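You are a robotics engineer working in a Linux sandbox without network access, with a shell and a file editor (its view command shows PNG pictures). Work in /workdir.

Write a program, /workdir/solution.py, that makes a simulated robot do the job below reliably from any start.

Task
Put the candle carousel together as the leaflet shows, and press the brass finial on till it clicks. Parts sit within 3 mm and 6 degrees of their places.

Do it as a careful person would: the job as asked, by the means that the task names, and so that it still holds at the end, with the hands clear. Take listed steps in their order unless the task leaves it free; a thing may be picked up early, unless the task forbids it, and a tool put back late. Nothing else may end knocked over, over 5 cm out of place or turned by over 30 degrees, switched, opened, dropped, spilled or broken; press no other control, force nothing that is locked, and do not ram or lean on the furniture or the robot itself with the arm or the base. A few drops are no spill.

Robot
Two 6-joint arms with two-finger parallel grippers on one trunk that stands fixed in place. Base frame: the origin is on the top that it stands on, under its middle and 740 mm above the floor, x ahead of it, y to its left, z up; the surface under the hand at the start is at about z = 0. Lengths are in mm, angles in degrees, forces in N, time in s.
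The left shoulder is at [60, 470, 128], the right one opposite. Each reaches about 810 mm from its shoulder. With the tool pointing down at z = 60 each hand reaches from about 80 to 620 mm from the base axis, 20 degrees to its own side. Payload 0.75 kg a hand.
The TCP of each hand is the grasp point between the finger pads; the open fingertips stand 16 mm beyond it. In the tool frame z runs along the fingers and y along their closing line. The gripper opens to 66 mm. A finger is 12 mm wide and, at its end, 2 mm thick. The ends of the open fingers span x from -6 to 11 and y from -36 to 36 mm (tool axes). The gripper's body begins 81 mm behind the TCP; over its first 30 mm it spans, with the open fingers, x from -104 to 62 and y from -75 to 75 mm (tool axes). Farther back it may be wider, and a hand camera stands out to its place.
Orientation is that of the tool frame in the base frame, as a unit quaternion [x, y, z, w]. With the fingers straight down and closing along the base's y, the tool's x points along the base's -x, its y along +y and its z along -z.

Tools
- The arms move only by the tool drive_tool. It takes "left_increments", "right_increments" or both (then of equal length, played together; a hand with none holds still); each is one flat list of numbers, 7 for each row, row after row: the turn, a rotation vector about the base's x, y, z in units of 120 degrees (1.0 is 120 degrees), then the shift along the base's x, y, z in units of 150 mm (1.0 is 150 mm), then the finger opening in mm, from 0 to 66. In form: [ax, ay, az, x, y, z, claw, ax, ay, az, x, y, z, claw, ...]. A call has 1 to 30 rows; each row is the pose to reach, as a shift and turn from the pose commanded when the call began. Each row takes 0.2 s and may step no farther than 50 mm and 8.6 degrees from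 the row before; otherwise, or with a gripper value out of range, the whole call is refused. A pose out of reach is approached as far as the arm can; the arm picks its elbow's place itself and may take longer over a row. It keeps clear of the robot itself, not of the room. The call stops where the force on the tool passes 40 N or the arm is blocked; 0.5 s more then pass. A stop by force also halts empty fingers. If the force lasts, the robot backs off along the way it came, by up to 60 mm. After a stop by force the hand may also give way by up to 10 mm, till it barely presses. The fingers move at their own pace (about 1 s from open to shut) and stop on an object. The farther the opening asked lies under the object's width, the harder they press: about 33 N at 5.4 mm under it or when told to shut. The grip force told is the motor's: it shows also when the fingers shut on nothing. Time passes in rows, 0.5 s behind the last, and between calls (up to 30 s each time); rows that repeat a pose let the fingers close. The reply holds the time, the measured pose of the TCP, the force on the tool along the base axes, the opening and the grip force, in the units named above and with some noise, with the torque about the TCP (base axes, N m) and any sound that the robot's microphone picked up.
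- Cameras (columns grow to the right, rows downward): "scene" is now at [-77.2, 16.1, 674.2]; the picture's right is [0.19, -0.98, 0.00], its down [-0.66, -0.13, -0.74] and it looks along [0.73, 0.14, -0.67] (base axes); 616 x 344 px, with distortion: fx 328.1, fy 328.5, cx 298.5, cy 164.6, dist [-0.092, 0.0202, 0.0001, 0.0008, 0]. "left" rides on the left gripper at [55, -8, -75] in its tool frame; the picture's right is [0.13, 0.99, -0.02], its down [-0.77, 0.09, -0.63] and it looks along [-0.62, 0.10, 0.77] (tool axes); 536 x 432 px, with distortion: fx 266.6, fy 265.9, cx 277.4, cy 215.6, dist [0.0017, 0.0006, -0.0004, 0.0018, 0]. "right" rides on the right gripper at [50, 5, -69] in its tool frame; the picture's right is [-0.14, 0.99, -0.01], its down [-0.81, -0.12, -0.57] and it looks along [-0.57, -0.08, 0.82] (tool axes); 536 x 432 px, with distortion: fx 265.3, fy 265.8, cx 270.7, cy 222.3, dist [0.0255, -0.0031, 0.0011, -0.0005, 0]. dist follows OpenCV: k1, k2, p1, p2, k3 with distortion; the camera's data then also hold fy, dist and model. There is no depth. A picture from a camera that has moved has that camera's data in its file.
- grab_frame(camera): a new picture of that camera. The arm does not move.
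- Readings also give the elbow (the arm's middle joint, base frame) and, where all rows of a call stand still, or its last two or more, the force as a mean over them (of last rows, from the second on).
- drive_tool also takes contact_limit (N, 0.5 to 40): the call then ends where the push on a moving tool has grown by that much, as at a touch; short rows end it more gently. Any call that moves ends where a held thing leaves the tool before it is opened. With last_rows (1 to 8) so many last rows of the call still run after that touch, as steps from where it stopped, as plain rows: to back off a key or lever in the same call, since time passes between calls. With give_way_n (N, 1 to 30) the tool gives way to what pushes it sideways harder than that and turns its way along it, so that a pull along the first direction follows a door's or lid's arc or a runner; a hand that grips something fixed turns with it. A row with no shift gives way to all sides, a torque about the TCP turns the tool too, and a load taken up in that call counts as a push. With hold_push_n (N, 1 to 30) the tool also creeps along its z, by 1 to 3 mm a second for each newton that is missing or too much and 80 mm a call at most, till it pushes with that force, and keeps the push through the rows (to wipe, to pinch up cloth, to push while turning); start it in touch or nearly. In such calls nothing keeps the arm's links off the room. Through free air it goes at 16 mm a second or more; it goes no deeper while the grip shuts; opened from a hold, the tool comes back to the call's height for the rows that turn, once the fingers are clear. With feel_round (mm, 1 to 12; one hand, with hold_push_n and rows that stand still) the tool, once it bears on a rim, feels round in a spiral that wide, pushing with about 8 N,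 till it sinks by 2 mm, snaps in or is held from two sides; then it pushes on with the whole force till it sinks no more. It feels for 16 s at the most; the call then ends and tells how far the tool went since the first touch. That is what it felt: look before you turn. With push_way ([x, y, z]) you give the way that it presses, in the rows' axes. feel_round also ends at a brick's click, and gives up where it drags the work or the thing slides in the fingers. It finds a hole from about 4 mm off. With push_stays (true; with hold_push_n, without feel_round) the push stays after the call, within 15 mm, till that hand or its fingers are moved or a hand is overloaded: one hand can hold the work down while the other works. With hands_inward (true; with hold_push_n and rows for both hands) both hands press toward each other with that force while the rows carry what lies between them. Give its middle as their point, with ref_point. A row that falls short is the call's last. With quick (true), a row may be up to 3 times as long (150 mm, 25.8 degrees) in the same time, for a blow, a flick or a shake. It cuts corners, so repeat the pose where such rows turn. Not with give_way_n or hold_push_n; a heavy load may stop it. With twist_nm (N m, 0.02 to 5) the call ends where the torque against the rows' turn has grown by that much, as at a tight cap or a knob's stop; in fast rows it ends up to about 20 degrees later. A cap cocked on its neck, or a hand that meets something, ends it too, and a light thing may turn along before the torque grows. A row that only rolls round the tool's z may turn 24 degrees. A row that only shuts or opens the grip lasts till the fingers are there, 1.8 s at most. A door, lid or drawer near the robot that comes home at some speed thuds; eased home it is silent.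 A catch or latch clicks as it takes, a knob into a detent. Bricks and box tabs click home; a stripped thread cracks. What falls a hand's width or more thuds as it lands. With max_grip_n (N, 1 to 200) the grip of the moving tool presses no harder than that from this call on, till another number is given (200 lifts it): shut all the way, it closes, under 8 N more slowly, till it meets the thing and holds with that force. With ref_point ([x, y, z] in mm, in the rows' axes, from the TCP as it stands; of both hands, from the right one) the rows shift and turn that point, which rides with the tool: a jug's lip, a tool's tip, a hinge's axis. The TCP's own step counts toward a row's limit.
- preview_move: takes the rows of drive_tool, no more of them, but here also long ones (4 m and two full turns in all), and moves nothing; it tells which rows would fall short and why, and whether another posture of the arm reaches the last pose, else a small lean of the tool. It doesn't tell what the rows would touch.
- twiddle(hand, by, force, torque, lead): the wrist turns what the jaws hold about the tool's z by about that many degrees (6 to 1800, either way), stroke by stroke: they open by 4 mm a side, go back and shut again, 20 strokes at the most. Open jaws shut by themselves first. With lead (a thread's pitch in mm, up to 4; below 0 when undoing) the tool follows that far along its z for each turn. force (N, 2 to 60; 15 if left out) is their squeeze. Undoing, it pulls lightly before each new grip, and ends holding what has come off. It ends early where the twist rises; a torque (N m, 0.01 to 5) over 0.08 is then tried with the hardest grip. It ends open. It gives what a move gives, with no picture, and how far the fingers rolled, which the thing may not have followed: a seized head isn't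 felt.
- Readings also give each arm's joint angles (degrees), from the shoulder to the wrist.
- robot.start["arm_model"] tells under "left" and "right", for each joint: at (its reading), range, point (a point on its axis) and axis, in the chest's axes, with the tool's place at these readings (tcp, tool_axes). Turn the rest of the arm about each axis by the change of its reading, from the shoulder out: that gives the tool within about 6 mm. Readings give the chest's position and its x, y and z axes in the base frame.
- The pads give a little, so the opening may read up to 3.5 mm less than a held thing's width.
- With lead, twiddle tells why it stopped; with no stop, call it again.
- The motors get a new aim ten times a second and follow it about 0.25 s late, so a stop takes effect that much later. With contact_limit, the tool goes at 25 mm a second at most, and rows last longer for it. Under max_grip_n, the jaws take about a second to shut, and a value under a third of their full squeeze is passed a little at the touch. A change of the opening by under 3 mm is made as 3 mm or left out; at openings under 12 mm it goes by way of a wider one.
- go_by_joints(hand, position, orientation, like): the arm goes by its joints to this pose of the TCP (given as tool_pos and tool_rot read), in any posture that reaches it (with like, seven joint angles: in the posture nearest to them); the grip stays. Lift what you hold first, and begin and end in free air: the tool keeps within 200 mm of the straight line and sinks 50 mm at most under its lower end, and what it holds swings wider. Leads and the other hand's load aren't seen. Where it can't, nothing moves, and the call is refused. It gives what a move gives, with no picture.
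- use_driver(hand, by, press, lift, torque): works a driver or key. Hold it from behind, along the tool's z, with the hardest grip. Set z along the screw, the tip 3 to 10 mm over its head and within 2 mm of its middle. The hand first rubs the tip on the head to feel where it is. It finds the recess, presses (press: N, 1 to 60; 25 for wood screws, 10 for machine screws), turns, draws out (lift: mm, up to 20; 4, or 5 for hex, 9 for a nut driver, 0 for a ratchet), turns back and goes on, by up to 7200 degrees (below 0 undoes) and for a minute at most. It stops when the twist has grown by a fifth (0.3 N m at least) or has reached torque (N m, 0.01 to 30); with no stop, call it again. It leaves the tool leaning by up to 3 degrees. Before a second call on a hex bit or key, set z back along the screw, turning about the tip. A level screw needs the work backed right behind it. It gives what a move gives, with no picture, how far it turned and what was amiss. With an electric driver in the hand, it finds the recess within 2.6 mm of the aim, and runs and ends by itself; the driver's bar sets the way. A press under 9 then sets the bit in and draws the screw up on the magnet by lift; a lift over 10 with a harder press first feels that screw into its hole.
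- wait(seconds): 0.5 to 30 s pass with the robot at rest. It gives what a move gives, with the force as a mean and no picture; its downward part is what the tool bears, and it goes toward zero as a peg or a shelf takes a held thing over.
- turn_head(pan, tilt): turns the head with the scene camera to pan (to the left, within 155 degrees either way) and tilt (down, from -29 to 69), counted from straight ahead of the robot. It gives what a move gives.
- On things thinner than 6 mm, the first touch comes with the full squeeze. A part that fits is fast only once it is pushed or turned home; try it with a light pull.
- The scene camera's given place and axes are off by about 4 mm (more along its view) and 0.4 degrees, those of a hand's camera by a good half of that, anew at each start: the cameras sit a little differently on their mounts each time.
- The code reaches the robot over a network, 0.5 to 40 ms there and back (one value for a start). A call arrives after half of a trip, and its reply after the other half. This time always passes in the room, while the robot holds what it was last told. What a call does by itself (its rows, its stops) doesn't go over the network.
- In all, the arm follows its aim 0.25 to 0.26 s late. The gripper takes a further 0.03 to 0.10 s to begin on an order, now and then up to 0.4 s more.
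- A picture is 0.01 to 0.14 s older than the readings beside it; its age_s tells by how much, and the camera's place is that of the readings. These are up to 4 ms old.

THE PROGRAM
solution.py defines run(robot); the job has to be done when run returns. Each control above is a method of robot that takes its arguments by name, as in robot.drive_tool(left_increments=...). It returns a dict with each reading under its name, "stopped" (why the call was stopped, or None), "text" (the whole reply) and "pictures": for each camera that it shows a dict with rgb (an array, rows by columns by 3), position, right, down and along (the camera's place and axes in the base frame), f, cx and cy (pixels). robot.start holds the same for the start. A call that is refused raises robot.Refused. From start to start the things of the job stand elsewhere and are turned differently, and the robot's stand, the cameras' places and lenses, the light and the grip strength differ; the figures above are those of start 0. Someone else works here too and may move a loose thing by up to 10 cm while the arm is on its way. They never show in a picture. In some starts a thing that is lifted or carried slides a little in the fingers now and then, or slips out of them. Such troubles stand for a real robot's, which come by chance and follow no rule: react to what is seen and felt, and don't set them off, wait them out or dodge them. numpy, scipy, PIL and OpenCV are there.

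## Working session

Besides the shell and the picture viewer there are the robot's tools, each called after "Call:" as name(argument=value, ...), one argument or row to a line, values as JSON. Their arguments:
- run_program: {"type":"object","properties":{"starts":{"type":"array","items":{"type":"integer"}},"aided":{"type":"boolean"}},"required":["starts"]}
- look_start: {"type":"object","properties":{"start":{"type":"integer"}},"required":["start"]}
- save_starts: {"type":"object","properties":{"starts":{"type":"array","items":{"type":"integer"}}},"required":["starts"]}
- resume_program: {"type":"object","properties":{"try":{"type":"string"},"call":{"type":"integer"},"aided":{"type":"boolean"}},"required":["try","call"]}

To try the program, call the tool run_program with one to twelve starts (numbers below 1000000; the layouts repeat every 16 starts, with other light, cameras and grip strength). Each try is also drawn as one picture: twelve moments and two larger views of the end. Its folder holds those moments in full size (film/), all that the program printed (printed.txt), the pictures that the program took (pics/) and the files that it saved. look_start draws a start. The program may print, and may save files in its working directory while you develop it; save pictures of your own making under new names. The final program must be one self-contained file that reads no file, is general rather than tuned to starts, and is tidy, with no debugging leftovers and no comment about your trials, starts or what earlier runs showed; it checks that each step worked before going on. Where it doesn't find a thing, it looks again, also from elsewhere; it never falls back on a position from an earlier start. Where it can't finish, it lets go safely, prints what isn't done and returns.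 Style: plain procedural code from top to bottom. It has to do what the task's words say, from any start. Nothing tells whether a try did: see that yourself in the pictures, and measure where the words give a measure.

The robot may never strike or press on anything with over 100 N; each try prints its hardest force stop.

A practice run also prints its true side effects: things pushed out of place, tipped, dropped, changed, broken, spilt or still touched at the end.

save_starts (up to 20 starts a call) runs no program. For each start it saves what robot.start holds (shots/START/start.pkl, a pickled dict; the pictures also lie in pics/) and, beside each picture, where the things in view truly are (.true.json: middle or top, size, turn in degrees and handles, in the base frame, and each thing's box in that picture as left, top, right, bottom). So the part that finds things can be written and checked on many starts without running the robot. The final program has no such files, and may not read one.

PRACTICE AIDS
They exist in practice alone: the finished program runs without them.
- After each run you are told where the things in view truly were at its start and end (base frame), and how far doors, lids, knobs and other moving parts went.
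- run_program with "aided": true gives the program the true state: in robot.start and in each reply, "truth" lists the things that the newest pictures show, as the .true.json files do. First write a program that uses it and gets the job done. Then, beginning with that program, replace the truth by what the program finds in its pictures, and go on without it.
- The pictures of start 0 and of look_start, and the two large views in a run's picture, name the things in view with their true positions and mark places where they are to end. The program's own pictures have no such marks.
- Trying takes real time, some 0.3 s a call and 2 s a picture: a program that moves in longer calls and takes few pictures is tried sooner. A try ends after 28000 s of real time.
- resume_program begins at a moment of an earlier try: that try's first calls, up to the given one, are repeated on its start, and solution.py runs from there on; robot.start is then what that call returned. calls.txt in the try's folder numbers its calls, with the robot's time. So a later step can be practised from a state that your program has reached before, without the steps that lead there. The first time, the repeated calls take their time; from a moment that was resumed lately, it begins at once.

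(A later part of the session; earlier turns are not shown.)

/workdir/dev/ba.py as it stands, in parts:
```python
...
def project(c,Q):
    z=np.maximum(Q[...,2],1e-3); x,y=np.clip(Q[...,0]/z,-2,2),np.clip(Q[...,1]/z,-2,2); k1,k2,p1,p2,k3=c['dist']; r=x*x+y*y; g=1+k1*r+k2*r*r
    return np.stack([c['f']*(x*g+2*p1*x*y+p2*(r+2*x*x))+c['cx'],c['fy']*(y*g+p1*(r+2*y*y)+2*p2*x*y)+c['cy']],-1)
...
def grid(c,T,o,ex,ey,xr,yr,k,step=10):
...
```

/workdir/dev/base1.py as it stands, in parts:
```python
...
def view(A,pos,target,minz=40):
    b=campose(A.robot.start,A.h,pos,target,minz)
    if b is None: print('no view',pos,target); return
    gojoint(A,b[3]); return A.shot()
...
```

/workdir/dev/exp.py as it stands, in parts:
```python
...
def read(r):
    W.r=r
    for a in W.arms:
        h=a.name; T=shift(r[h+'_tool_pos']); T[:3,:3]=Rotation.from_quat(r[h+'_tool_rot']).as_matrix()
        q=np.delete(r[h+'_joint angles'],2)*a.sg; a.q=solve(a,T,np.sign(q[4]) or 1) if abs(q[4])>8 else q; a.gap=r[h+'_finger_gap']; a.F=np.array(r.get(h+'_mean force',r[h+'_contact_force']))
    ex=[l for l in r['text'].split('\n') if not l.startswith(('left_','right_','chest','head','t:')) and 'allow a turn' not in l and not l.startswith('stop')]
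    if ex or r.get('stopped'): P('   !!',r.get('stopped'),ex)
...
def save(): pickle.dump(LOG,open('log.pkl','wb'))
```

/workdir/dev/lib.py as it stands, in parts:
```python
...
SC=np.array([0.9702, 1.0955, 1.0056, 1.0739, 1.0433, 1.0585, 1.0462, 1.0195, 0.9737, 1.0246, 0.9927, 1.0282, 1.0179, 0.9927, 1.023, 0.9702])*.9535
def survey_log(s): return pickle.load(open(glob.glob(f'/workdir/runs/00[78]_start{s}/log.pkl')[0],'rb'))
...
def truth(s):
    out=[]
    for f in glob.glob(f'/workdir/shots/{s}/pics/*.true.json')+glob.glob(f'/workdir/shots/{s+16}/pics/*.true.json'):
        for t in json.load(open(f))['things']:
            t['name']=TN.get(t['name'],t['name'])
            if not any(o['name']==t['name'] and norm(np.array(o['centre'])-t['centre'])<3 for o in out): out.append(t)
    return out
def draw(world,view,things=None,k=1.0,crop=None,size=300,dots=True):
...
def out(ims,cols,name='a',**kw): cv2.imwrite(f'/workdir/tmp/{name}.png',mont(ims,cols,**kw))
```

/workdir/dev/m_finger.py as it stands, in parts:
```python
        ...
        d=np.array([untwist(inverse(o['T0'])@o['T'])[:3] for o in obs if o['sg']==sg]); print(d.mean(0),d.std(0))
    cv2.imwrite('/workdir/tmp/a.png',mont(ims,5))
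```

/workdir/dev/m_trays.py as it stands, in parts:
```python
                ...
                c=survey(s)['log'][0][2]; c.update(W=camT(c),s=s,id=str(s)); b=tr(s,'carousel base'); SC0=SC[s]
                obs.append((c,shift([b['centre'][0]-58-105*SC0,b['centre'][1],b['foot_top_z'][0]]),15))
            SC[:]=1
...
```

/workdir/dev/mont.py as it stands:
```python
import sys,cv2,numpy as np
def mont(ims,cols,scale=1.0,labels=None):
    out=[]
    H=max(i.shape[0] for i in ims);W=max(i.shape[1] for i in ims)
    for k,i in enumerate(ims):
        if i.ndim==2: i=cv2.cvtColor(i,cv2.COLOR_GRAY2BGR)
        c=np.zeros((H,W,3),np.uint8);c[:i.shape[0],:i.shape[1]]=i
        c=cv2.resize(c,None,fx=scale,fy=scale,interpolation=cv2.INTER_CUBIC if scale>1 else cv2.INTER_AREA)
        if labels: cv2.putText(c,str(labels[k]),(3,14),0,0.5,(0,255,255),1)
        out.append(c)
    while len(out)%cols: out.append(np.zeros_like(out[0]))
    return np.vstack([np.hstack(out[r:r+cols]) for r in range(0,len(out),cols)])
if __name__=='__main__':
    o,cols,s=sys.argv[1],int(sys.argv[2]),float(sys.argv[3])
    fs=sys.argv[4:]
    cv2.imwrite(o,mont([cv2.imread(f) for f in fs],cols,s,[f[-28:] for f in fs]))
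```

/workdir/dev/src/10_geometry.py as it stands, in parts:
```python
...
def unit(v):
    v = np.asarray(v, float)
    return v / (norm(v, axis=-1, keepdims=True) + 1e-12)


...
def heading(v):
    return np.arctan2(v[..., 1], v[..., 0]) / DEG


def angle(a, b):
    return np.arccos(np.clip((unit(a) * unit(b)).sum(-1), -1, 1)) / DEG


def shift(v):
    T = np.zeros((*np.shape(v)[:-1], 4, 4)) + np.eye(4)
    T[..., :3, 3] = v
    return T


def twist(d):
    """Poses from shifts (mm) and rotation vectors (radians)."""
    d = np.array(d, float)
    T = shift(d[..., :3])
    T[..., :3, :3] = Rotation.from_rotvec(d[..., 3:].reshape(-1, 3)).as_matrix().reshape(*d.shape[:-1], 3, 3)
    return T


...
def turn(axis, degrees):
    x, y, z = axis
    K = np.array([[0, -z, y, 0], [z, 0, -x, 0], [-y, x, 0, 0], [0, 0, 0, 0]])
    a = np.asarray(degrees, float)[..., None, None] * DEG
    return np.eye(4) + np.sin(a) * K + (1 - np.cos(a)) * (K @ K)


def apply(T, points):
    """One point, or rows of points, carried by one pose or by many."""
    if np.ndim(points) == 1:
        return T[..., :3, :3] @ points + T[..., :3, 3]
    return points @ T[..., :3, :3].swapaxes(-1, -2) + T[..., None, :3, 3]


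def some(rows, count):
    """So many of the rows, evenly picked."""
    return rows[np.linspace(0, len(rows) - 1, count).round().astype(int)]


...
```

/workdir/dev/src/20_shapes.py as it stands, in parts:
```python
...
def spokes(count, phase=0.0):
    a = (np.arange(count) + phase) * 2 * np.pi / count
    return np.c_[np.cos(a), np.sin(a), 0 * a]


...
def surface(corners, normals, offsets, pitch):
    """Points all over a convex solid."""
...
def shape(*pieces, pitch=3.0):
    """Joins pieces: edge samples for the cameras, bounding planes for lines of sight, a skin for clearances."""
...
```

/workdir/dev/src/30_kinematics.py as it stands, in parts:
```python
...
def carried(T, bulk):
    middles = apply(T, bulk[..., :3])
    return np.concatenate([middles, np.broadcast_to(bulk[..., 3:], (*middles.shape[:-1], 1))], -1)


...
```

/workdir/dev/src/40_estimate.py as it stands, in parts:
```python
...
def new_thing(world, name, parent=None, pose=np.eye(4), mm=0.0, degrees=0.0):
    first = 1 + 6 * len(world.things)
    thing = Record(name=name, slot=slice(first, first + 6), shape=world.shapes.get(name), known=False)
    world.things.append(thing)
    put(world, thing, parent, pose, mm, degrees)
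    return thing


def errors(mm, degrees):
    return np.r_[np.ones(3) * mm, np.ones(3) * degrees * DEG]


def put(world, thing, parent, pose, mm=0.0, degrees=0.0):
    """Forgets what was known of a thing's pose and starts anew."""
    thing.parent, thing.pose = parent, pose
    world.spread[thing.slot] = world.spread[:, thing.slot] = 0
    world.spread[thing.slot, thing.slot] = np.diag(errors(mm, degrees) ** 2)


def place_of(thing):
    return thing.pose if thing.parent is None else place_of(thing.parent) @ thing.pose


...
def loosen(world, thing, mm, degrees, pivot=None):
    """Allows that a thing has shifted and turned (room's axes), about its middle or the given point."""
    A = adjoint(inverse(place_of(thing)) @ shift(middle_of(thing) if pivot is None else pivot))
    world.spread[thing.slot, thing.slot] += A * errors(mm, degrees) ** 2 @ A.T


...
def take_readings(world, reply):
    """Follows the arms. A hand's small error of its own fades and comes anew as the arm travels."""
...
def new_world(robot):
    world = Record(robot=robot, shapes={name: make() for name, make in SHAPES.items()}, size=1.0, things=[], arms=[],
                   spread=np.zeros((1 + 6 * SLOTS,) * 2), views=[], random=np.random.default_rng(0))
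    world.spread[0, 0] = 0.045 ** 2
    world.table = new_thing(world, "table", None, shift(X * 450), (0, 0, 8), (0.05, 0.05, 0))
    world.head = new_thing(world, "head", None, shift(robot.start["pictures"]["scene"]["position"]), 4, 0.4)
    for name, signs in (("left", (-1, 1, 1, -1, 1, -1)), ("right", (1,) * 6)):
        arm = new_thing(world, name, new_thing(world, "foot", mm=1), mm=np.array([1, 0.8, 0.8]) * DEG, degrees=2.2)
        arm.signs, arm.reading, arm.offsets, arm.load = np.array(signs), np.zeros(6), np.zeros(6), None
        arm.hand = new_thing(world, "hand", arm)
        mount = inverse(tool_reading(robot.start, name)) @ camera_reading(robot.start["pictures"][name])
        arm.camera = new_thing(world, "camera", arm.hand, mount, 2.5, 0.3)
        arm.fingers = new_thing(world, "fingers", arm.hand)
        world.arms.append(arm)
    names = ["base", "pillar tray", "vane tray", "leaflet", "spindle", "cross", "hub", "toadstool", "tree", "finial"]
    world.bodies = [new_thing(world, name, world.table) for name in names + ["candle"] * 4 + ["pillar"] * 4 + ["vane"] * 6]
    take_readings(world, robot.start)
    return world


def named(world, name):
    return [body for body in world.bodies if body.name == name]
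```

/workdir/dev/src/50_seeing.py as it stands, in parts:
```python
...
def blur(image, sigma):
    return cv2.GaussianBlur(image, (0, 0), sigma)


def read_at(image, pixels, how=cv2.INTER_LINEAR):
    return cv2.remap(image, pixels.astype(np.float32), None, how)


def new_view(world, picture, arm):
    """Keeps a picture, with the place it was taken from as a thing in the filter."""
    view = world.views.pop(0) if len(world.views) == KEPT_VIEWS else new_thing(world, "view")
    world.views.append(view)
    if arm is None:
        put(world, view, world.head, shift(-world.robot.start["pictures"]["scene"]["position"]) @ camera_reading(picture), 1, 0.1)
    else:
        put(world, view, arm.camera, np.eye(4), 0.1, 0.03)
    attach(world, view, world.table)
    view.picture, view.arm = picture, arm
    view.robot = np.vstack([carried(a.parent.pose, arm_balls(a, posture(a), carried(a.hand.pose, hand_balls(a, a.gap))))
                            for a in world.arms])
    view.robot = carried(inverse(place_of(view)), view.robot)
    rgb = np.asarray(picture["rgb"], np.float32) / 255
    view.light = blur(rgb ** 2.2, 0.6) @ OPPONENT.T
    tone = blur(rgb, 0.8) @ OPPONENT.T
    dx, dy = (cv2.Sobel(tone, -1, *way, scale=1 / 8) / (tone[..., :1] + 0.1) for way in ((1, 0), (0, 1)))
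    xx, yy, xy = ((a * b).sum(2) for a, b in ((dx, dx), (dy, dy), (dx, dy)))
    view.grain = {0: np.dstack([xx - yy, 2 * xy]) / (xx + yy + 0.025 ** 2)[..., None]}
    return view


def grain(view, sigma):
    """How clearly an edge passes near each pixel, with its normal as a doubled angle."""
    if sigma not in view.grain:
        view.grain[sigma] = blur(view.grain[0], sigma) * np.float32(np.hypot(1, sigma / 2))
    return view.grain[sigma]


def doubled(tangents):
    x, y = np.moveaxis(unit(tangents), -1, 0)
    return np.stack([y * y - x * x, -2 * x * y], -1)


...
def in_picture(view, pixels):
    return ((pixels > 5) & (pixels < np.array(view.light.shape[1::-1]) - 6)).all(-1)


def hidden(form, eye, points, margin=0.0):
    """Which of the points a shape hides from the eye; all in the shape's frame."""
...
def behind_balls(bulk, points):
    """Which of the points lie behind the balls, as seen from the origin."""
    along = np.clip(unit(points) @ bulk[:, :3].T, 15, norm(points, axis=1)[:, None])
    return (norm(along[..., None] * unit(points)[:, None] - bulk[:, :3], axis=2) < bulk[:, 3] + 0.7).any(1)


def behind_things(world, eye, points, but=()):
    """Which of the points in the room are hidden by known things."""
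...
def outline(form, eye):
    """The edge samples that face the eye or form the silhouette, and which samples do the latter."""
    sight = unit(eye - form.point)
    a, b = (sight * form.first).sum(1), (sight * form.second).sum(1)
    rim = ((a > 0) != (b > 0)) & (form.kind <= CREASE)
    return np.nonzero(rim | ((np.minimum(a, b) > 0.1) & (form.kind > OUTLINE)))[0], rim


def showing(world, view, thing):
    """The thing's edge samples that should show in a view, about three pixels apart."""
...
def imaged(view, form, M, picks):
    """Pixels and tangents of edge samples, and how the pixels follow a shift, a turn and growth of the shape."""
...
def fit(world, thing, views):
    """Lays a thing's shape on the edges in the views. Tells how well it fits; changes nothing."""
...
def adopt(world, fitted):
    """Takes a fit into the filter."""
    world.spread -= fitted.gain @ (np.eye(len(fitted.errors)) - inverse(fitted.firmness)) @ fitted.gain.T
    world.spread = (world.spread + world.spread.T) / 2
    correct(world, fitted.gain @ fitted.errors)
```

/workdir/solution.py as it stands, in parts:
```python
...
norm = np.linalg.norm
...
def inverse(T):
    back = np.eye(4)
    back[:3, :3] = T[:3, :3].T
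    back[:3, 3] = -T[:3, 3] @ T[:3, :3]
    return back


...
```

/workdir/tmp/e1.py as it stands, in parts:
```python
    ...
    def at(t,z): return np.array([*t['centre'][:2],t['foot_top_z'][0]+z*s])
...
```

```bash
cd /workdir && cat dev/plot.py | head -20; cat > tmp/v.py <<'E'
import sys; sys.path.insert(0,'dev')
from lib import *
HT=dict(base=44,spindle=152,toadstool=53,tree=70,pillar=129,candle=71,cross=8,hub=16)
C=[]
for s in range(16):
    if s==5: continue
    d=survey_log(s); w=new_world(Record(start=d['start'])); tr=truth(s); tb=[t for t in tr if t['name']=='base'][0]; z0=tb['foot_top_z'][0]
    for t in tr:
        if t['name'] in HT:
            b=[b for b in named(w,t['name']) if not b.known]
            if not b: continue
            b=b[0]; b.known=True; put(w,b,w.table,shift(np.array(t['centre'])-[450,0,z0+HT[b.name]/2*SC[s]])@turn(Z,t['yaw']+(45 if b.name=='cross' else 0)),(2,2,.3),(.05,.05,2))
    for i in (0,8,9,15,16,3,4,5,6,11,12,13,14):
        e=d['log'][i]; take_readings(w,e[3]); arm={'left':w.arms[0],'right':w.arms[1]}.get(e[1]); v=new_view(w,e[2],arm)
        rgb=blur(e[2]['rgb'].astype(np.float32),.8)
        for t in ([arm.fingers] if arm else [])+[b for b in w.bodies if b.known]:
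            f=fit(w,t,[v])
            if f.quality>.45:
                adopt(w,f)
                if t.name=='fingers': continue
                M=inverse(place_of(v))@place_of(t); eye=inverse(M)[:3,3]; I=some(np.arange(len(t.shape.skin)),400); P=t.shape.skin[I]
                uv=project(v,apply(M,P)); ed=project(v,apply(M,t.shape.point[outline(t.shape,eye)[1]]))
                ok=~hidden(t.shape,eye,P,-.3)&~behind_balls(v.robot,apply(M,P))&~behind_things(w,place_of(v)[:3,3],apply(place_of(t),P),[t])&in_picture(v,uv)&(cKDTree(ed).query(uv)[0]>1.5)
                for c in set(t.shape.paint[I][ok]):
                    k=ok&(t.shape.paint[I]==c)
                    for x in some(read_at(rgb,uv[k][None])[0],min(4,k.sum())): C.append((s,i,c,*x))
        P=spokes(24)*125*w.size; Q=apply(inverse(place_of(v))@place_of(w.bodies[0]),P); uv=project(v,Q); ok=in_picture(v,uv)&~behind_balls(v.robot,Q)
        if ok.sum()>8: C.append((s,i,8,*np.median(read_at(rgb,uv[ok][None])[0],0)))
C=np.array(C); np.save('tmp/col.npy',C)
L=np.log(C[:,3:]+8); u,vv=L[:,0]-L[:,1],L[:,1]-L[:,2]
im=np.zeros((600,1400,3),np.uint8); cols=[(120,200,230),(30,60,130),(0,255,255),(0,0,255),(0,200,0),(0,128,255),(255,255,255),(128,128,128),(255,128,0)]
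for a,b,l,c in zip(u,vv,L.mean(1),C[:,2].astype(int)): cv2.circle(im,(int(300+a*250),int(450-b*250)),1,cols[c],-1); cv2.circle(im,(int(950+a*250),int(1150-l*200)),1,cols[c],-1)
cv2.imwrite('tmp/a.png',im)
for c in range(9):
    k=C[:,2]==c
    if k.sum(): print(c,k.sum(),np.percentile(u[k],[5,50,95]),np.percentile(vv[k],[5,50,95]),np.percentile(C[k,3:].max(1),[5,50,95]))
E
python tmp/v.py
```

```text
import cv2,numpy as np
def plot(series,w=400,h=220,title='',yr=None):
    im=np.full((h,w,3),255,np.uint8); cols=[(0,0,0),(0,0,255),(255,0,0),(0,150,0),(200,0,200),(0,150,200)]
    xs=np.concatenate([s[0] for s in series]); ys=np.concatenate([s[1] for s in series]); x0,x1=xs.min(),xs.max()+1e-9; y0,y1=yr or (ys.min(),ys.max()+1e-9)
    f=lambda x,y:(int(35+(x-x0)/(x1-x0)*(w-45)),int(h-15-(y-y0)/(y1-y0)*(h-30)))
    for y in np.linspace(y0,y1,5): cv2.line(im,f(x0,y),f(x1,y),(220,220,220)); cv2.putText(im,'%.1f'%y,(0,f(x0,y)[1]),0,.35,(0,0,0))
    for x in np.linspace(x0,x1,5)[:-1]: cv2.putText(im,'%.1f'%x,(f(x,y0)[0],h-2),0,.35,(0,0,0))
    for k,s in enumerate(series):
        P=[f(x,y) for x,y in zip(s[0],s[1])]
        for p in P: cv2.circle(im,p,2,cols[k%6],-1)
        if len(s)<3: cv2.polylines(im,[np.array(P)],False,cols[k%6])
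    cv2.putText(im,title,(60,11),0,.4,(0,0,0)); return im
0 902 [0.13 0.25 0.39] [0.23 0.43 0.63] [ 93.82 154.8  189.78]
1 595 [-0.2   0.17  0.41] [-0.12  0.12  0.41] [ 32.3   79.02 127.45]
2 709 [0.15 0.29 0.54] [0.39 0.67 1.12] [ 46.93 103.69 176.19]
3 1770 [0.45 0.91 1.3 ] [-0.11  0.13  0.49] [ 81.48 136.56 179.52]
4 140 [-0.62 -0.49 -0.26] [0.15 0.29 0.45] [ 73.32 103.39 138.59]
5 169 [0.39 0.57 0.71] [0.22 0.48 0.71] [156.09 196.27 238.26]
6 547 [-0.07  0.04  0.16] [-0.    0.12  0.22] [108.3  200.02 241.46]
7 47 [0.09 0.2  0.31] [0.14 0.42 0.63] [ 55.01  75.13 122.83]
8 109 [-0.2  -0.08  0.14] [-0.14 -0.01  0.25] [ 80.26 105.1  142.27]
```

View /workdir/tmp/a.png

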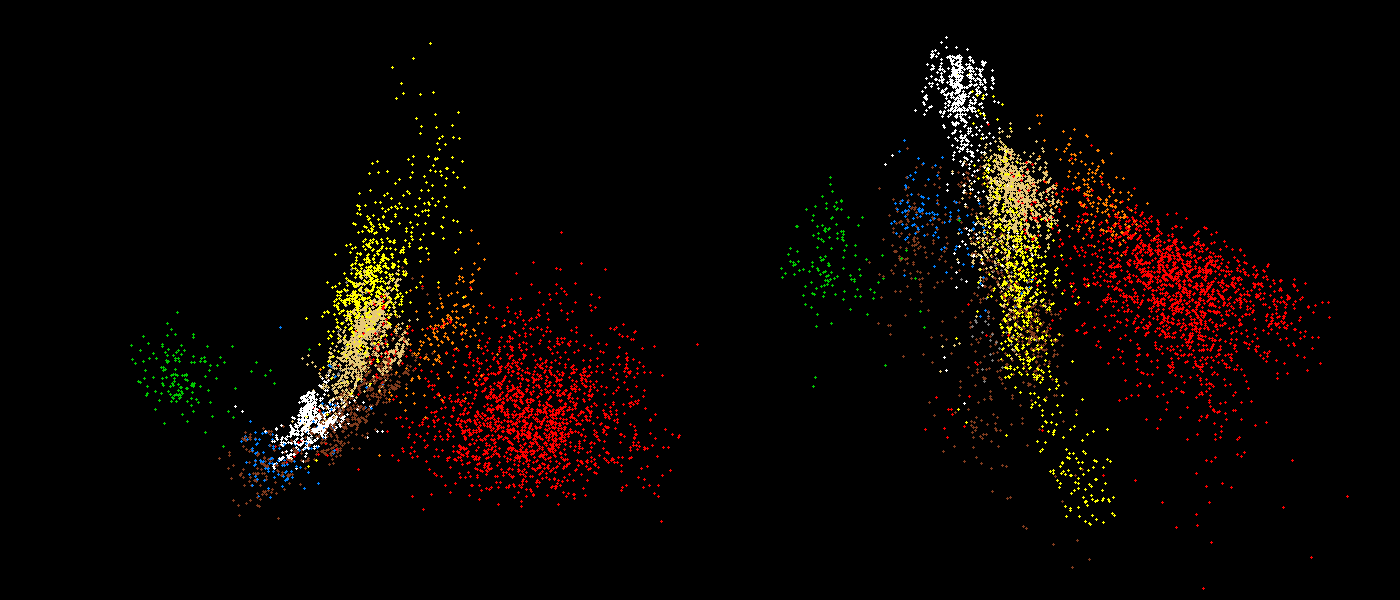

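```bash
cd /workdir && cat >> dev/src/25_parts.py <<'E'
E
python - <<'E'
p='/workdir/dev/src/25_parts.py'; s=open(p).read().rstrip()+'''
FURNITURE = ("base", "pillar tray", "vane tray", "leaflet")
STEPS = (("spindle", 1), ("toadstool", 1), ("tree", 1), ("pillar", 4), ("candle", 4), ("cross", 1), ("hub", 1),
         ("vane", 6), ("finial", 1))

# Where each part belongs: what carries it, its poses there, and how far it slides in.
FIGURE_HOLES = ("spindle", shift([(30.5, 0, 2.2), (-30.5, 0, 2.2)]), 9.4)
HOMES = {"spindle": ("base", shift([Z * 26.2]), 17.9), "toadstool": FIGURE_HOLES, "tree": FIGURE_HOLES,
         "pillar": ("base", shift(spokes(4, 0.5) * 66.55 + Z * 12), 12),
         "candle": ("base", shift(spokes(4) * 86.1 + Z * 26.2), 13),
         "cross": ("base", shift([Z * 129]) @ turn(Z, 45), 49.2), "hub": ("spindle", shift([Z * 124]), 28),
         "vane": ("hub", turn(Z, range(0, 360, 60)) @ shift([17.7, 0, 15.7]), 14.1),
         "finial": ("spindle", shift([Z * 140]), 12)}
FIGURE_BLOCKS = ("vane tray", shift([(-94, 134, 9.6), (-28.6, 134, 9.6)]), 9.4)
RACKS = {"toadstool": FIGURE_BLOCKS, "tree": FIGURE_BLOCKS,
         "pillar": ("pillar tray", shift([(0, 60 * k, 9) for k in range(4)]), 12),
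         "candle": ("pillar tray", shift([(65, 60 * k, 8) for k in range(4)]), 12),
         "vane": ("vane tray", shift([(x, 61.5 * k, 26) for x in (0, 145) for k in (-1, 0, 1)]) @ turn(Z, 180), 14.1)}


'''
open(p,'w').write(s)
p='/workdir/dev/src/40_estimate.py'; s=open(p).read()
a=s.index('    names = ["base"'); b=s.index('    take_readings(world, robot.start)')
s=s[:a]+'''    world.parts = [new_thing(world, name, world.table) for name, count in STEPS for _ in range(count)]
    world.bodies = [new_thing(world, name, world.table) for name in FURNITURE] + world.parts
'''+s[b:]
s+='''def seats(world, name, table):
    """The places for a kind of part, from HOMES or RACKS, at the kit's size."""
    if name not in table:
        return []
    carrier, poses, depth = table[name]
    return [Record(carrier=body, pose=shift(pose[:3, 3] * (world.size - 1)) @ pose, depth=depth * world.size)
            for body in named(world, carrier) if body.known for pose in poses]


'''
open(p,'w').write(s)
E
cat > dev/src/60_search.py <<'E'
# ---------------------------------------------------------------- searching pictures for things

# For each colour: log(red / green), log(green / blue) and log(brightness), then how far each of them varies.
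PALETTE = np.array([(0.25, 0.42, 5.1, 0.13, 0.17, 0.5), (0.27, 0.18, 4.45, 0.15, 0.16, 0.4),
                    (0.3, 0.8, 4.7, 0.16, 0.27, 0.6), (0.95, 0.13, 4.95, 0.35, 0.25, 0.5),
                    (-0.5, 0.29, 4.7, 0.18, 0.17, 0.5), (0.6, 0.48, 5.3, 0.15, 0.2, 0.35),
                    (0.04, 0.1, 5.45, 0.1, 0.12, 0.4), (0, 0, 5, 0.2, 0.2, 0.6)], np.float32)
BENCH = np.array([[150, -640], [820, 640]])
ASPECTS = unit([d for d in product(range(-2, 3), repeat=3) if max(map(abs, d)) == 2] + np.array([0.03, 0.02, 0.01]))


def likeness(view, colour):
    """How well each pixel matches a colour."""
    if colour not in view.colours:
        red, green, blue = np.log(blur(np.asarray(view.picture["rgb"], np.float32), 1) + 8).transpose(2, 0, 1)
        tint = np.dstack([red - green, green - blue, np.maximum(red, green)])
        view.colours[colour] = np.exp(-0.5 * (((tint - PALETTE[colour, :3]) / PALETTE[colour, 3:]) ** 2).sum(2))
    return view.colours[colour]


def aspects(form):
    """For each side from which a shape may be seen: some edge samples and some points of its surface."""
    if form.aspects is None:
        edges, spots, skin = [], [], some(np.arange(len(form.skin)), 150)
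        for eye in form.middle + ASPECTS * (250 + 2 * form.radius):
            picks, rim = outline(form, eye)
            weight = np.cumsum(norm(form.along[picks], axis=1) * (1 + rim[picks]))
            picks = picks[np.searchsorted(weight, np.linspace(0, weight[-1], 100, endpoint=False))]
            lifted = form.point[picks] + 0.15 * (form.first[picks] + form.second[picks])
            edges.append(some(picks[~hidden(form, eye, lifted)], 40))
            spots.append(some(skin[~hidden(form, eye, form.skin[skin], -0.3)], 16))
        form.aspects = np.array(edges), np.array(spots)
    return form.aspects


def unexplained(world, view):
    """A copy of a view without the robot, the known parts and the known edges."""
    back = inverse(place_of(view))
    free = np.ones(view.light.shape[:2], np.float32)
    bulk = [view.robot] + [carried(back @ place_of(part), np.insert(part.shape.skin, 3, 2, 1))
                           for part in world.parts if part.known]
    bulk = np.vstack([b[b[:, 2] > b[:, 3] + 8] for b in bulk])
    for pixel, radius in zip(project(view, bulk[:, :3]).round(), view.picture["f"] * bulk[:, 3] / bulk[:, 2]):
        cv2.circle(free, (int(pixel[0]), int(pixel[1])), int(radius + 0.7), 0, -1)
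    novel = free.copy()
    for body in world.bodies:
        if body.known and body.name in FURNITURE:
            pixels, tangents, _ = imaged(view, body.shape, back @ place_of(body), showing(world, view, body))
            ends = (pixels[:, None] + unit(tangents)[:, None] * [[-4], [4]]) * 16
            cv2.polylines(novel, list(ends.round().astype(np.int32)), False, 0, 2, cv2.LINE_8, 4)
    return Record(view=view, back=back, free=free, grain={0: grain(view, 0) * novel[..., None]})


def resemblance(form, poses, leftovers, sigma):
    """How much the views look as if the shape stood at each of the poses."""
    edges, spots = aspects(form)
    total, weights = np.zeros(len(poses)), np.zeros(len(poses))
    for left in leftovers:
        M = left.back @ poses
        middles = apply(M, form.middle)
        seen = np.nonzero(in_picture(left.view, project(left.view, middles)))[0]
        if len(seen):
            M, middles = M[seen], middles[seen]
            side = (np.einsum("ni,nij->nj", middles, M[:, :3, :3]) @ ASPECTS.T).argmin(1)
            pixels, onward, inside = (project(left.view, apply(M, points).astype(np.float32)) for points in (
                form.point[edges][side], (form.point + form.along)[edges][side], form.skin[spots][side]))
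            edged = (read_at(grain(left, sigma), pixels) * doubled(onward - pixels)).sum(2).mean(1)
            painted = sum(read_at(likeness(left.view, colour), inside) * (form.paint[spots][side] == colour)
                          for colour in set(form.paint))
            free = read_at(left.free, inside)
            weight = np.minimum(1, form.radius * 12 / norm(middles, axis=1))
            total[seen] += weight * (edged + 0.1) * ((painted * free).sum(1) / (free.sum(1) + 2) + 0.05)
            weights[seen] += weight * free.mean(1)
    return total / (weights + 0.5)


def upending(a, b):
    """The least turn that takes one direction to another."""
    return twist([0, 0, 0, *Rotation.align_vectors([b], [a])[0].as_rotvec()])


def resting_turns(form):
    """The ways a shape can lie on a flat top."""
    hull = ConvexHull(form.corners).equations
    heights = -hull @ [*form.middle, 1]
    feet = form.middle + hull[:, :3] * heights[:, None]
    stable = np.nonzero((feet @ hull[:, :3].T + hull[:, 3]).max(1) < 0.01)[0]
    apart = np.unique(np.c_[heights / 2, hull[:, 2] * 3][stable].round(), axis=0, return_index=True)[1]
    return np.array([upending(normal, -Z) for normal in hull[stable[apart], :3]])


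def relief(world):
    """The height of the trays and the base over the table, on a 4 mm grid."""
    heights = np.zeros(np.ptp(BENCH, axis=0)[::-1] // 4 + 1, np.float32)
    for body in world.bodies:
        if body.known and body.name in ("base", "pillar tray", "vane tray"):
            points = apply(inverse(place_of(world.table)) @ place_of(body), body.shape.skin)
            cells = (np.clip(points[:, :2], *BENCH) - BENCH[0]) // 4
            np.maximum.at(heights, tuple(cells.T[::-1].astype(int)), points[:, 2])
    return heights


def guesses(world, name, leftovers):
    """Poses worth a closer look: in the part's seats, and at rest wherever there is something of its colour."""
    form, random, table = world.shapes[name], world.random, place_of(world.table)
    turns = np.eye(4)[None] if name in FURNITURE else resting_turns(form)
    turns = turns @ shift(-form.middle)
    lying = random.integers(len(turns), size=(300, 300))
    spots, heights = random.uniform(*BENCH, (300, 300, 2)), relief(world) * (name not in FURNITURE)
    levels = read_at(heights, (spots - BENCH[0]) / 4) - apply(turns, form.corners)[..., 2].min(1)[lying]
    total, weights = 0, 0.5
    for left in leftovers:
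        pixels = project(left.view, apply(left.back @ table, np.dstack([spots, levels])).astype(np.float32))
        busy = 0.05 + blur(norm(left.grain[0], axis=2), 4) if name not in FURNITURE else 1
        total += read_at(blur(likeness(left.view, np.bincount(form.paint).argmax()) * left.free, 2) * busy, pixels)
        weights += read_at(left.free, pixels)
    odds = (total / weights).astype(float).ravel() ** 3 + 1e-12
    picks = random.choice(len(odds), 8000, p=odds / odds.sum())
    poses = (shift(np.insert(spots.reshape(-1, 2)[picks], 2, 0, 1)) @ turn(Z, random.uniform(0, 360, len(picks)))
             @ turns[lying.ravel()[picks]])
    points = apply(poses, np.vstack([some(form.corners, 60), some(form.skin, 20)]))
    poses[:, 2, 3] += (read_at(heights, (points[..., :2] - BENCH[0]) / 4 - 0.5) - points[..., 2]).max(1)
    seated = [place_of(seat.carrier) @ seat.pose @ turn(Z, range(0, 360, 6))
              for seat in seats(world, name, RACKS) + seats(world, name, HOMES)]
    return np.vstack([table @ poses, *seated])


def best_guesses(world, name, views, count):
    """The most promising poses for a kind of thing, each improved by trial and error, the best first."""
    form = world.shapes[name]
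    leftovers = [unexplained(world, view) for view in views]
    poses = guesses(world, name, leftovers)
    scores, middles, kept = resemblance(form, poses, leftovers, 3), apply(poses, form.middle), []
    for _ in range(count):
        kept.append(scores.argmax())
        scores[norm(middles - middles[kept[-1]], axis=1) < form.radius / 2] *= 0.85
        scores[kept[-1]] = -1
    poses = poses[kept] @ shift(form.middle)
    free = np.array([1, 1, 0, 0, 0, 1] if name in FURNITURE else [1, 1, 0.4, 0.5, 0.5, 1.5])
    for sigma, step in ((3, 8), (3, 6), (3, 4), (3, 3), (1.5, 3), (1.5, 2), (1.5, 2), (1.5, 1), (0, 1), (0, 0.5)):
        moves = world.random.normal(size=(30, count, 6)) * free * errors(step, step) * np.linspace(0, 1.3, 30)[:, None, None]
        tries = shift(poses[:, :3, 3]) @ twist(moves) @ shift(-poses[:, :3, 3]) @ poses
        scores = resemblance(form, tries.reshape(-1, 4, 4) @ shift(-form.middle), leftovers, sigma).reshape(30, count)
        poses, scores = tries[scores.argmax(0), np.arange(count)], scores.max(0)
    order = np.argsort(-scores)
    return poses[order] @ shift(-form.middle), scores[order]


E
sed -i 's/    view.picture, view.arm = picture, arm/    view.picture, view.arm, view.colours = picture, arm, {}/' dev/src/50_seeing.py
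sed -i 's/new_thing(world, "table", None, shift(X \* 450), (0, 0, 8), (0.05, 0.05, 0))/new_thing(world, "table", mm=(0, 0, 8), degrees=(0.05, 0.05, 0))/' dev/src/40_estimate.py
cat > tmp/v.py <<'E'
import sys; sys.path.insert(0,'dev')
from lib import *
ims=[]
for s in range(16):
    d=survey_log(s); w=new_world(Record(start=d['start'])); t1=time.time()
    e=d['log'][0]; take_readings(w,e[3]); v=new_view(w,e[2],None); o=''
    for n in FURNITURE:
        P,sc=best_guesses(w,n,[v],12); b=named(w,n)[0]
        far=norm(apply(P,b.shape.middle)-apply(P[0],b.shape.middle),axis=1)>20
        if n!='base': far|=angle(P[:,:3,0],P[0,:3,0])>20
        put(w,b,w.table,inverse(w.table.pose)@P[0]); loosen(w,b,(5,5,.1),(.03,.03,3)); f=fit(w,b,[v]); adopt(w,f); b.known=True
        o+=f' | {sc[0]:.2f} {sc[far].max(initial=0):.2f} q{f.quality:.2f} {heading(place_of(b)[:3,0]):.0f}'
    print(s,o,round(w.size/SC[s],3),round(time.time()-t1,1)); ims.append(draw(w,v)[90:,100:500])
out(ims,4)
E
python tmp/v.py
```

```text
0  | 0.28 0.16 q0.58 166 | 0.19 0.18 q0.37 178 | 0.16 0.13 q0.37 -175 | 0.21 0.09 q0.80 -2 1.009 0.9
1  | 0.46 0.15 q0.57 -9 | 0.21 0.20 q0.34 2 | 0.18 0.15 q0.38 172 | 0.28 0.11 q0.91 -9 0.99 0.9
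2  | 0.38 0.19 q0.53 180 | 0.29 0.25 q0.30 -179 | 0.19 0.15 q0.40 176 | 0.36 0.26 q0.76 -0 1.0 0.9
3  | 0.34 0.10 q0.60 164 | 0.17 0.17 q0.33 169 | 0.14 0.14 q0.41 174 | 0.18 0.10 q0.70 -8 0.991 0.9
4  | 0.36 0.13 q0.56 166 | 0.19 0.18 q0.44 -3 | 0.19 0.17 q0.48 3 | 0.20 0.17 q0.86 -11 1.006 0.9
5  | 0.39 0.13 q0.59 174 | 0.20 0.20 q0.45 -4 | 0.18 0.12 q0.32 173 | 0.29 0.20 q0.75 -1 1.008 0.9
6  | 0.35 0.10 q0.57 -178 | 0.24 0.23 q0.38 -175 | 0.24 0.14 q0.34 -176 | 0.29 0.20 q0.81 8 0.992 0.9
7  | 0.37 0.21 q0.55 -5 | 0.23 0.20 q0.33 -172 | 0.14 0.12 q0.24 -173 | 0.24 0.17 q0.82 1 1.011 0.9
8  | 0.32 0.12 q0.57 166 | 0.32 0.27 q0.41 177 | 0.19 0.16 q0.38 -5 | 0.47 0.33 q0.84 -7 1.013 0.9
9  | 0.33 0.15 q0.60 -87 | 0.26 0.24 q0.38 -177 | 0.16 0.16 q0.47 -178 | 0.19 0.13 q0.75 6 1.007 0.9
10  | 0.29 0.09 q0.54 172 | 0.19 0.17 q0.42 -3 | 0.17 0.12 q0.30 179 | 0.18 0.10 q0.75 2 1.02 0.9
11  | 0.38 0.16 q0.56 175 | 0.27 0.26 q0.36 10 | 0.19 0.18 q0.44 179 | 0.32 0.21 q0.89 -1 1.006 0.9
12  | 0.39 0.12 q0.56 -171 | 0.20 0.17 q0.35 7 | 0.16 0.13 q0.45 -180 | 0.24 0.21 q0.55 5 1.008 0.9
13  | 0.35 0.13 q0.55 -172 | 0.27 0.22 q0.38 -177 | 0.19 0.15 q0.37 178 | 0.31 0.26 q0.81 -1 1.005 0.9
14  | 0.42 0.15 q0.57 -175 | 0.27 0.23 q0.37 -172 | 0.15 0.13 q0.35 -176 | 0.32 0.24 q0.84 6 1.012 0.9
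15  | 0.27 0.09 q0.56 -165 | 0.19 0.17 q0.38 -179 | 0.14 0.13 q0.33 -4 | 0.18 0.17 q0.57 -2 1.021 0.9
```

View /workdir/tmp/a.png

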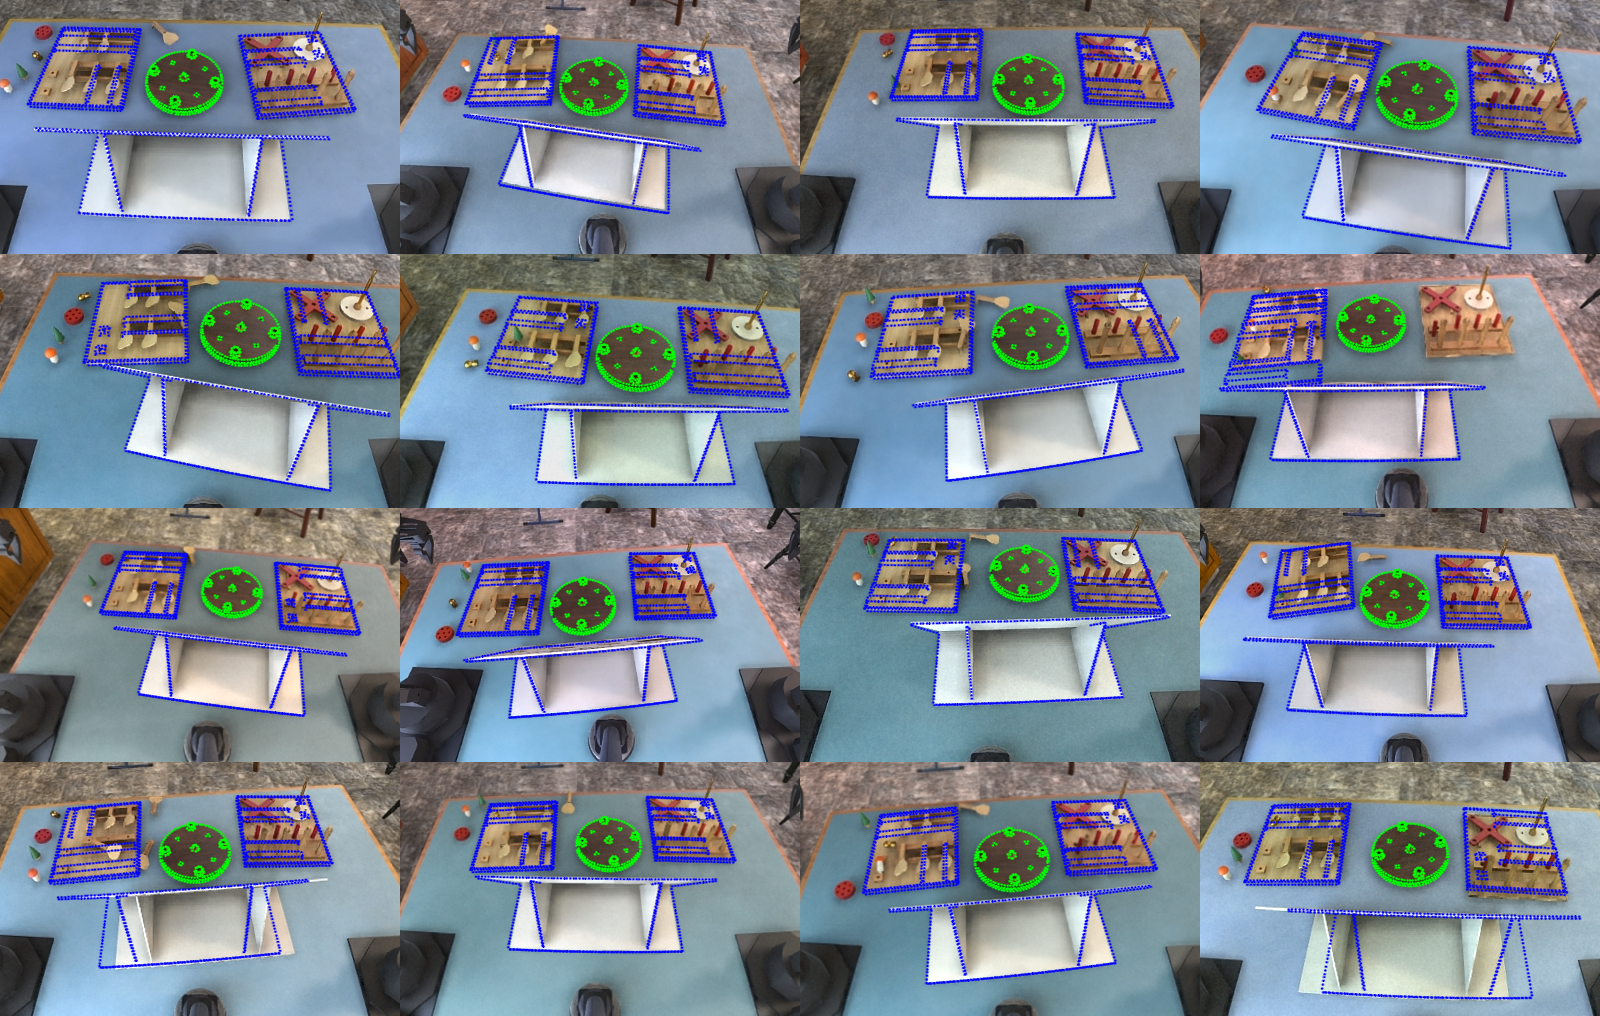

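```bash
cd /workdir && python - <<'E'
p='/workdir/dev/src/60_search.py'; s=open(p).read()
s=s.replace('''    picks = random.choice(len(odds), 8000, p=odds / odds.sum())
    poses = (shift(np.insert(spots.reshape(-1, 2)[picks], 2, 0, 1)) @ turn(Z, random.uniform(0, 360, len(picks)))
             @ turns[lying.ravel()[picks]])
''','''    odds *= spots[..., 1].ravel() * {"vane tray": 1, "pillar tray": -1}.get(name, 0) >= 0
    picks = random.choice(len(odds), 8000, p=odds / odds.sum())
    yaws = random.uniform(-1, 1, len(picks)) * (45 if name in FURNITURE else 180)
    poses = shift(np.insert(spots.reshape(-1, 2)[picks], 2, 0, 1)) @ turn(Z, yaws) @ turns[lying.ravel()[picks]]
''')
s=s.replace("((3, 8), (3, 6), (3, 4), (3, 3), (1.5, 3), (1.5, 2), (1.5, 2), (1.5, 1), (0, 1), (0, 0.5))","((3, 12), (3, 8), (3, 6), (3, 4), (1.5, 4), (1.5, 2), (1.5, 2), (1.5, 1), (0, 1), (0, 0.5))")
s=s.replace("[1, 1, 0, 0, 0, 1] if","[2, 2, 0, 0, 0, 0.7] if")
s+='''def overlaps(world, thing):
    """Whether a thing would sit inside another one."""
    points = apply(place_of(thing), some(thing.shape.skin, 100))
    for other in world.parts:
        if other.known and other is not thing and thing.name not in FURNITURE:
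            if np.mean(cKDTree(apply(place_of(other), other.shape.skin)).query(points)[0] < 3) > 0.3:
                return True
    return False


def find(world, name, views):
    """Searches the views for the things of that name whose places aren't known."""
    missing = [body for body in named(world, name) if not body.known]
    if not missing:
        return True
    for pose, score in zip(*best_guesses(world, name, views, 12 + 3 * len(missing))):
        thing = missing[0]
        put(world, thing, world.table, inverse(place_of(world.table)) @ pose)
        loosen(world, thing, *(((12, 12, 0), (0, 0, 2)) if name in FURNITURE else (3, 4)))
        if overlaps(world, thing):
            continue
        fitted = fit(world, thing, sorted(views, key=lambda view: -len(showing(world, view, thing)))[:4])
        note("find", name, apply(pose, thing.shape.middle).round(), score, fitted.quality, fitted.count)  # DEV
        if score > 0.1 and fitted.quality > 0.3:
            adopt(world, fitted)
            missing.pop(0).known = True
            if not missing:
                return True
    return False


'''
open(p,'w').write(s)
E
cat >> dev/lib.py <<'E'
NOTES=[]
def note(*a): NOTES.append(a)
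def fmt(a): return ' '.join(f'{x:.2f}' if isinstance(x,(float,np.floating)) else str(x) for x in a)
def replay(s,parts=True):
    d=survey_log(s); w=new_world(Record(start=d['start']))
    for i in (0,8,9,15,16,3,4,5,6,7,11,12,13,14):
        e=d['log'][i]; take_readings(w,e[3]); arm={'left':w.arms[0],'right':w.arms[1]}.get(e[1]); v=new_view(w,e[2],arm)
        if i==0:
            for n in FURNITURE: find(w,n,[v])
        else:
            for t in [arm.fingers]+w.bodies[:3]:
                f=fit(w,t,[v]); note('fit',i,t.name,f.quality,f.count)
                if f.quality>.33 and f.count>60: adopt(w,f)
    if parts:
        for n in ('spindle','cross','hub','toadstool','tree','candle','pillar','vane','finial'): find(w,n,w.views)
    return w
E
cat > tmp/v.py <<'E'
import sys; sys.path.insert(0,'dev')
from lib import *
from multiprocessing import Pool
def job(s):
    NOTES.clear(); t1=time.time(); w=replay(s); tr=truth(s)
    err=[(t['name'],round(min([norm(apply(place_of(b),(b.shape.corners.max(0)+b.shape.corners.min(0))/2)-t['centre']) for b in named(w,t['name']) if b.known]+[999]))) for t in tr if t['name'] in SHAPES]
    o=f'{s} {w.size/SC[s]:.3f} {time.time()-t1:.0f}s miss {[b.name for b in w.bodies if not b.known]} bad {[e for e in err if e[1]>9]}\n  '+' '.join(f'{n[1][:2]}{n[3]*100:.0f}/{n[4]*100:.0f}' for n in NOTES if n[0]=='find' and n[3]>.1 and n[4]>.3)
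    return o,draw(w,w.views[0],w.parts+w.bodies[1:3],2)[190:470,200:900]
R=Pool(2).map(job,range(16))
for r in R: print(r[0])
out([r[1] for r in R],3,scale=.9)
E
python tmp/v.py
```

```text
0 1.008 14s miss [] bad []
  ba26/57 pi17/43 va14/49 le25/78 sp45/69 cr35/80 hu57/88 to29/84 tr28/59 ca34/64 ca34/75 ca21/54 ca20/61 pi38/52 pi36/46 pi34/47 pi27/39 va31/70 va30/66 va29/73 va29/71 va28/39 va28/69 fi18/40
1 1.001 15s miss ['vane', 'vane', 'vane'] bad [('candle', 15), ('candle', 55), ('vane', 88)]
  ba46/59 pi19/41 va15/42 le29/89 sp34/60 cr33/83 hu36/88 to39/80 tr21/53 ca32/78 ca32/75 ca24/45 ca24/46 pi31/55 pi31/47 pi26/36 pi25/51 va28/67 va24/72 va23/62 fi30/62
2 1.006 14s miss [] bad [('pillar', 22)]
  ba34/53 pi23/39 va24/43 le36/82 sp46/73 cr31/78 hu41/88 to34/84 tr27/63 ca32/72 ca27/61 ca23/67 ca21/53 pi37/53 pi35/46 pi34/43 pi31/31 va43/32 va30/73 va29/74 va28/78 va27/66 va26/75 fi21/76
3 1.003 15s miss ['vane', 'vane'] bad [('vane', 63)]
  ba33/61 pi18/41 va15/42 le19/67 sp51/68 cr38/81 hu58/81 to26/86 tr23/55 ca33/74 ca25/71 ca24/68 ca17/53 pi38/50 pi33/55 pi33/45 pi31/41 va39/30 va24/61 va23/66 va22/72 fi17/43
4 1.001 14s miss [] bad [('candle', 12), ('candle', 12), ('spindle', 10), ('vane', 87)]
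  ba35/55 pi19/43 va19/47 le18/81 sp46/75 cr32/83 hu66/91 to33/89 tr34/60 ca17/69 ca14/54 ca14/58 ca11/58 pi38/51 pi38/48 pi38/48 pi32/64 va33/69 va30/77 va26/74 va26/68 va25/32 va25/82 fi21/58
5 1.011 15s miss [] bad [('base', 22), ('pillar', 70), ('candle', 75), ('pillar', 11), ('candle', 23), ('pillar', 10), ('candle', 13), ('pillar', 52), ('candle', 14), ('spindle', 19), ('cross', 17), ('tree', 15), ('toadstool', 13), ('hub', 17), ('vane', 17), ('vane', 16)]
  ba36/58 pi21/45 va13/44 le29/77 sp27/48 cr26/70 hu56/89 to32/88 tr20/59 ca26/57 ca21/47 ca18/38 ca15/38 pi27/39 pi27/45 pi19/34 pi17/33 va30/67 va30/74 va30/69 va29/62 va29/72 va22/39 fi22/66
6 1.000 14s miss [] bad [('vane', 80)]
  ba32/55 pi22/44 va17/44 le28/83 sp48/72 cr41/81 hu55/88 to35/83 tr23/52 ca33/78 ca27/78 ca17/47 ca16/48 pi42/52 pi42/52 pi39/50 pi33/59 va38/68 va38/74 va37/77 va34/75 va32/38 va32/63 fi23/49
7 1.007 15s miss ['tree'] bad [('tree', 999)]
  ba37/54 pi16/44 va17/44 le28/81 sp34/69 cr36/79 hu33/75 to43/76 ca27/69 ca27/66 ca26/62 ca25/72 pi35/55 pi31/46 pi30/53 pi25/41 va34/72 va34/81 va33/73 va32/71 va30/62 va22/35 fi24/37
8 1.009 14s miss ['pillar', 'pillar'] bad [('pillar', 111), ('pillar', 55), ('candle', 57), ('pillar', 57), ('candle', 13)]
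  ba29/53 pi24/42 va22/46 le46/84 sp34/67 cr37/83 hu58/89 to35/81 tr35/54 ca22/65 ca18/67 ca16/49 ca15/68 pi32/35 pi22/49 va31/65 va31/64 va26/75 va26/77 va26/76 va26/37 fi32/58
9 1.011 15s miss [] bad [('pillar', 73), ('pillar', 56), ('candle', 11), ('pillar', 64), ('candle', 53), ('tree', 14), ('toadstool', 14), ('hub', 12), ('vane', 10), ('vane', 51)]
  ba33/61 pi21/45 va17/53 le19/72 sp35/75 cr28/79 hu60/94 to31/65 tr27/61 ca23/60 ca22/33 ca22/56 ca22/57 pi35/48 pi31/38 pi21/56 pi17/40 va32/70 va32/69 va30/74 va29/60 va28/37 va28/61 fi16/43
10 1.004 12s miss [] bad [('vane', 120)]
  ba25/55 pi20/40 va15/49 le18/74 sp53/72 cr38/80 hu39/85 to37/86 tr38/56 ca27/78 ca23/75 ca22/77 ca19/65 pi42/52 pi38/57 pi37/54 pi36/50 va49/31 va41/37 va36/33 va36/68 va33/74 va32/68 fi26/57
11 1.009 14s miss [] bad [('candle', 11), ('vane', 56), ('vane', 62)]
  ba37/56 pi22/47 va24/47 le33/89 sp46/73 cr35/83 hu58/92 to33/78 tr23/52 ca27/56 ca25/64 ca23/58 ca23/68 pi38/55 pi37/51 pi31/55 pi29/50 va35/81 va28/35 va27/70 va27/63 va24/46 va22/47 fi24/59
12 1.008 13s miss [] bad [('pillar', 114), ('pillar', 56), ('vane', 138), ('vane', 166)]
  ba35/56 pi18/44 va18/48 le31/80 sp37/69 cr34/80 hu51/89 to34/91 tr31/60 ca31/78 ca28/71 ca27/53 ca23/74 pi33/61 pi29/49 pi27/33 pi27/32 va42/67 va35/71 va33/66 va31/30 va30/34 va30/35 fi14/45
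13 1.005 15s miss [] bad [('pillar', 70), ('vane', 62)]
  ba31/56 pi22/47 va21/51 le32/81 sp45/70 cr33/79 hu57/81 to39/78 tr22/53 ca35/75 ca24/61 ca23/59 ca22/59 pi32/52 pi31/41 pi28/51 pi21/38 va30/68 va28/77 va28/76 va27/65 va27/68 va25/40 fi35/73
14 1.002 15s miss ['toadstool'] bad [('pillar', 63), ('toadstool', 999)]
  ba37/58 pi20/38 va19/44 le32/83 sp35/67 cr37/76 hu60/93 tr22/52 ca35/65 ca35/70 ca30/70 ca28/61 pi27/37 pi24/60 pi24/54 pi22/50 va32/64 va27/69 va26/78 va26/81 va25/65 va24/67 fi37/69
15 1.006 14s miss ['candle'] bad [('candle', 56), ('vane', 57)]
  ba25/55 pi17/45 va14/46 le33/77 sp41/66 cr36/81 hu34/80 to24/91 tr31/58 ca26/67 ca25/81 ca21/73 pi43/51 pi38/46 pi34/53 pi28/44 va32/75 va32/69 va31/78 va31/73 va29/68 va27/39 fi39/71
```

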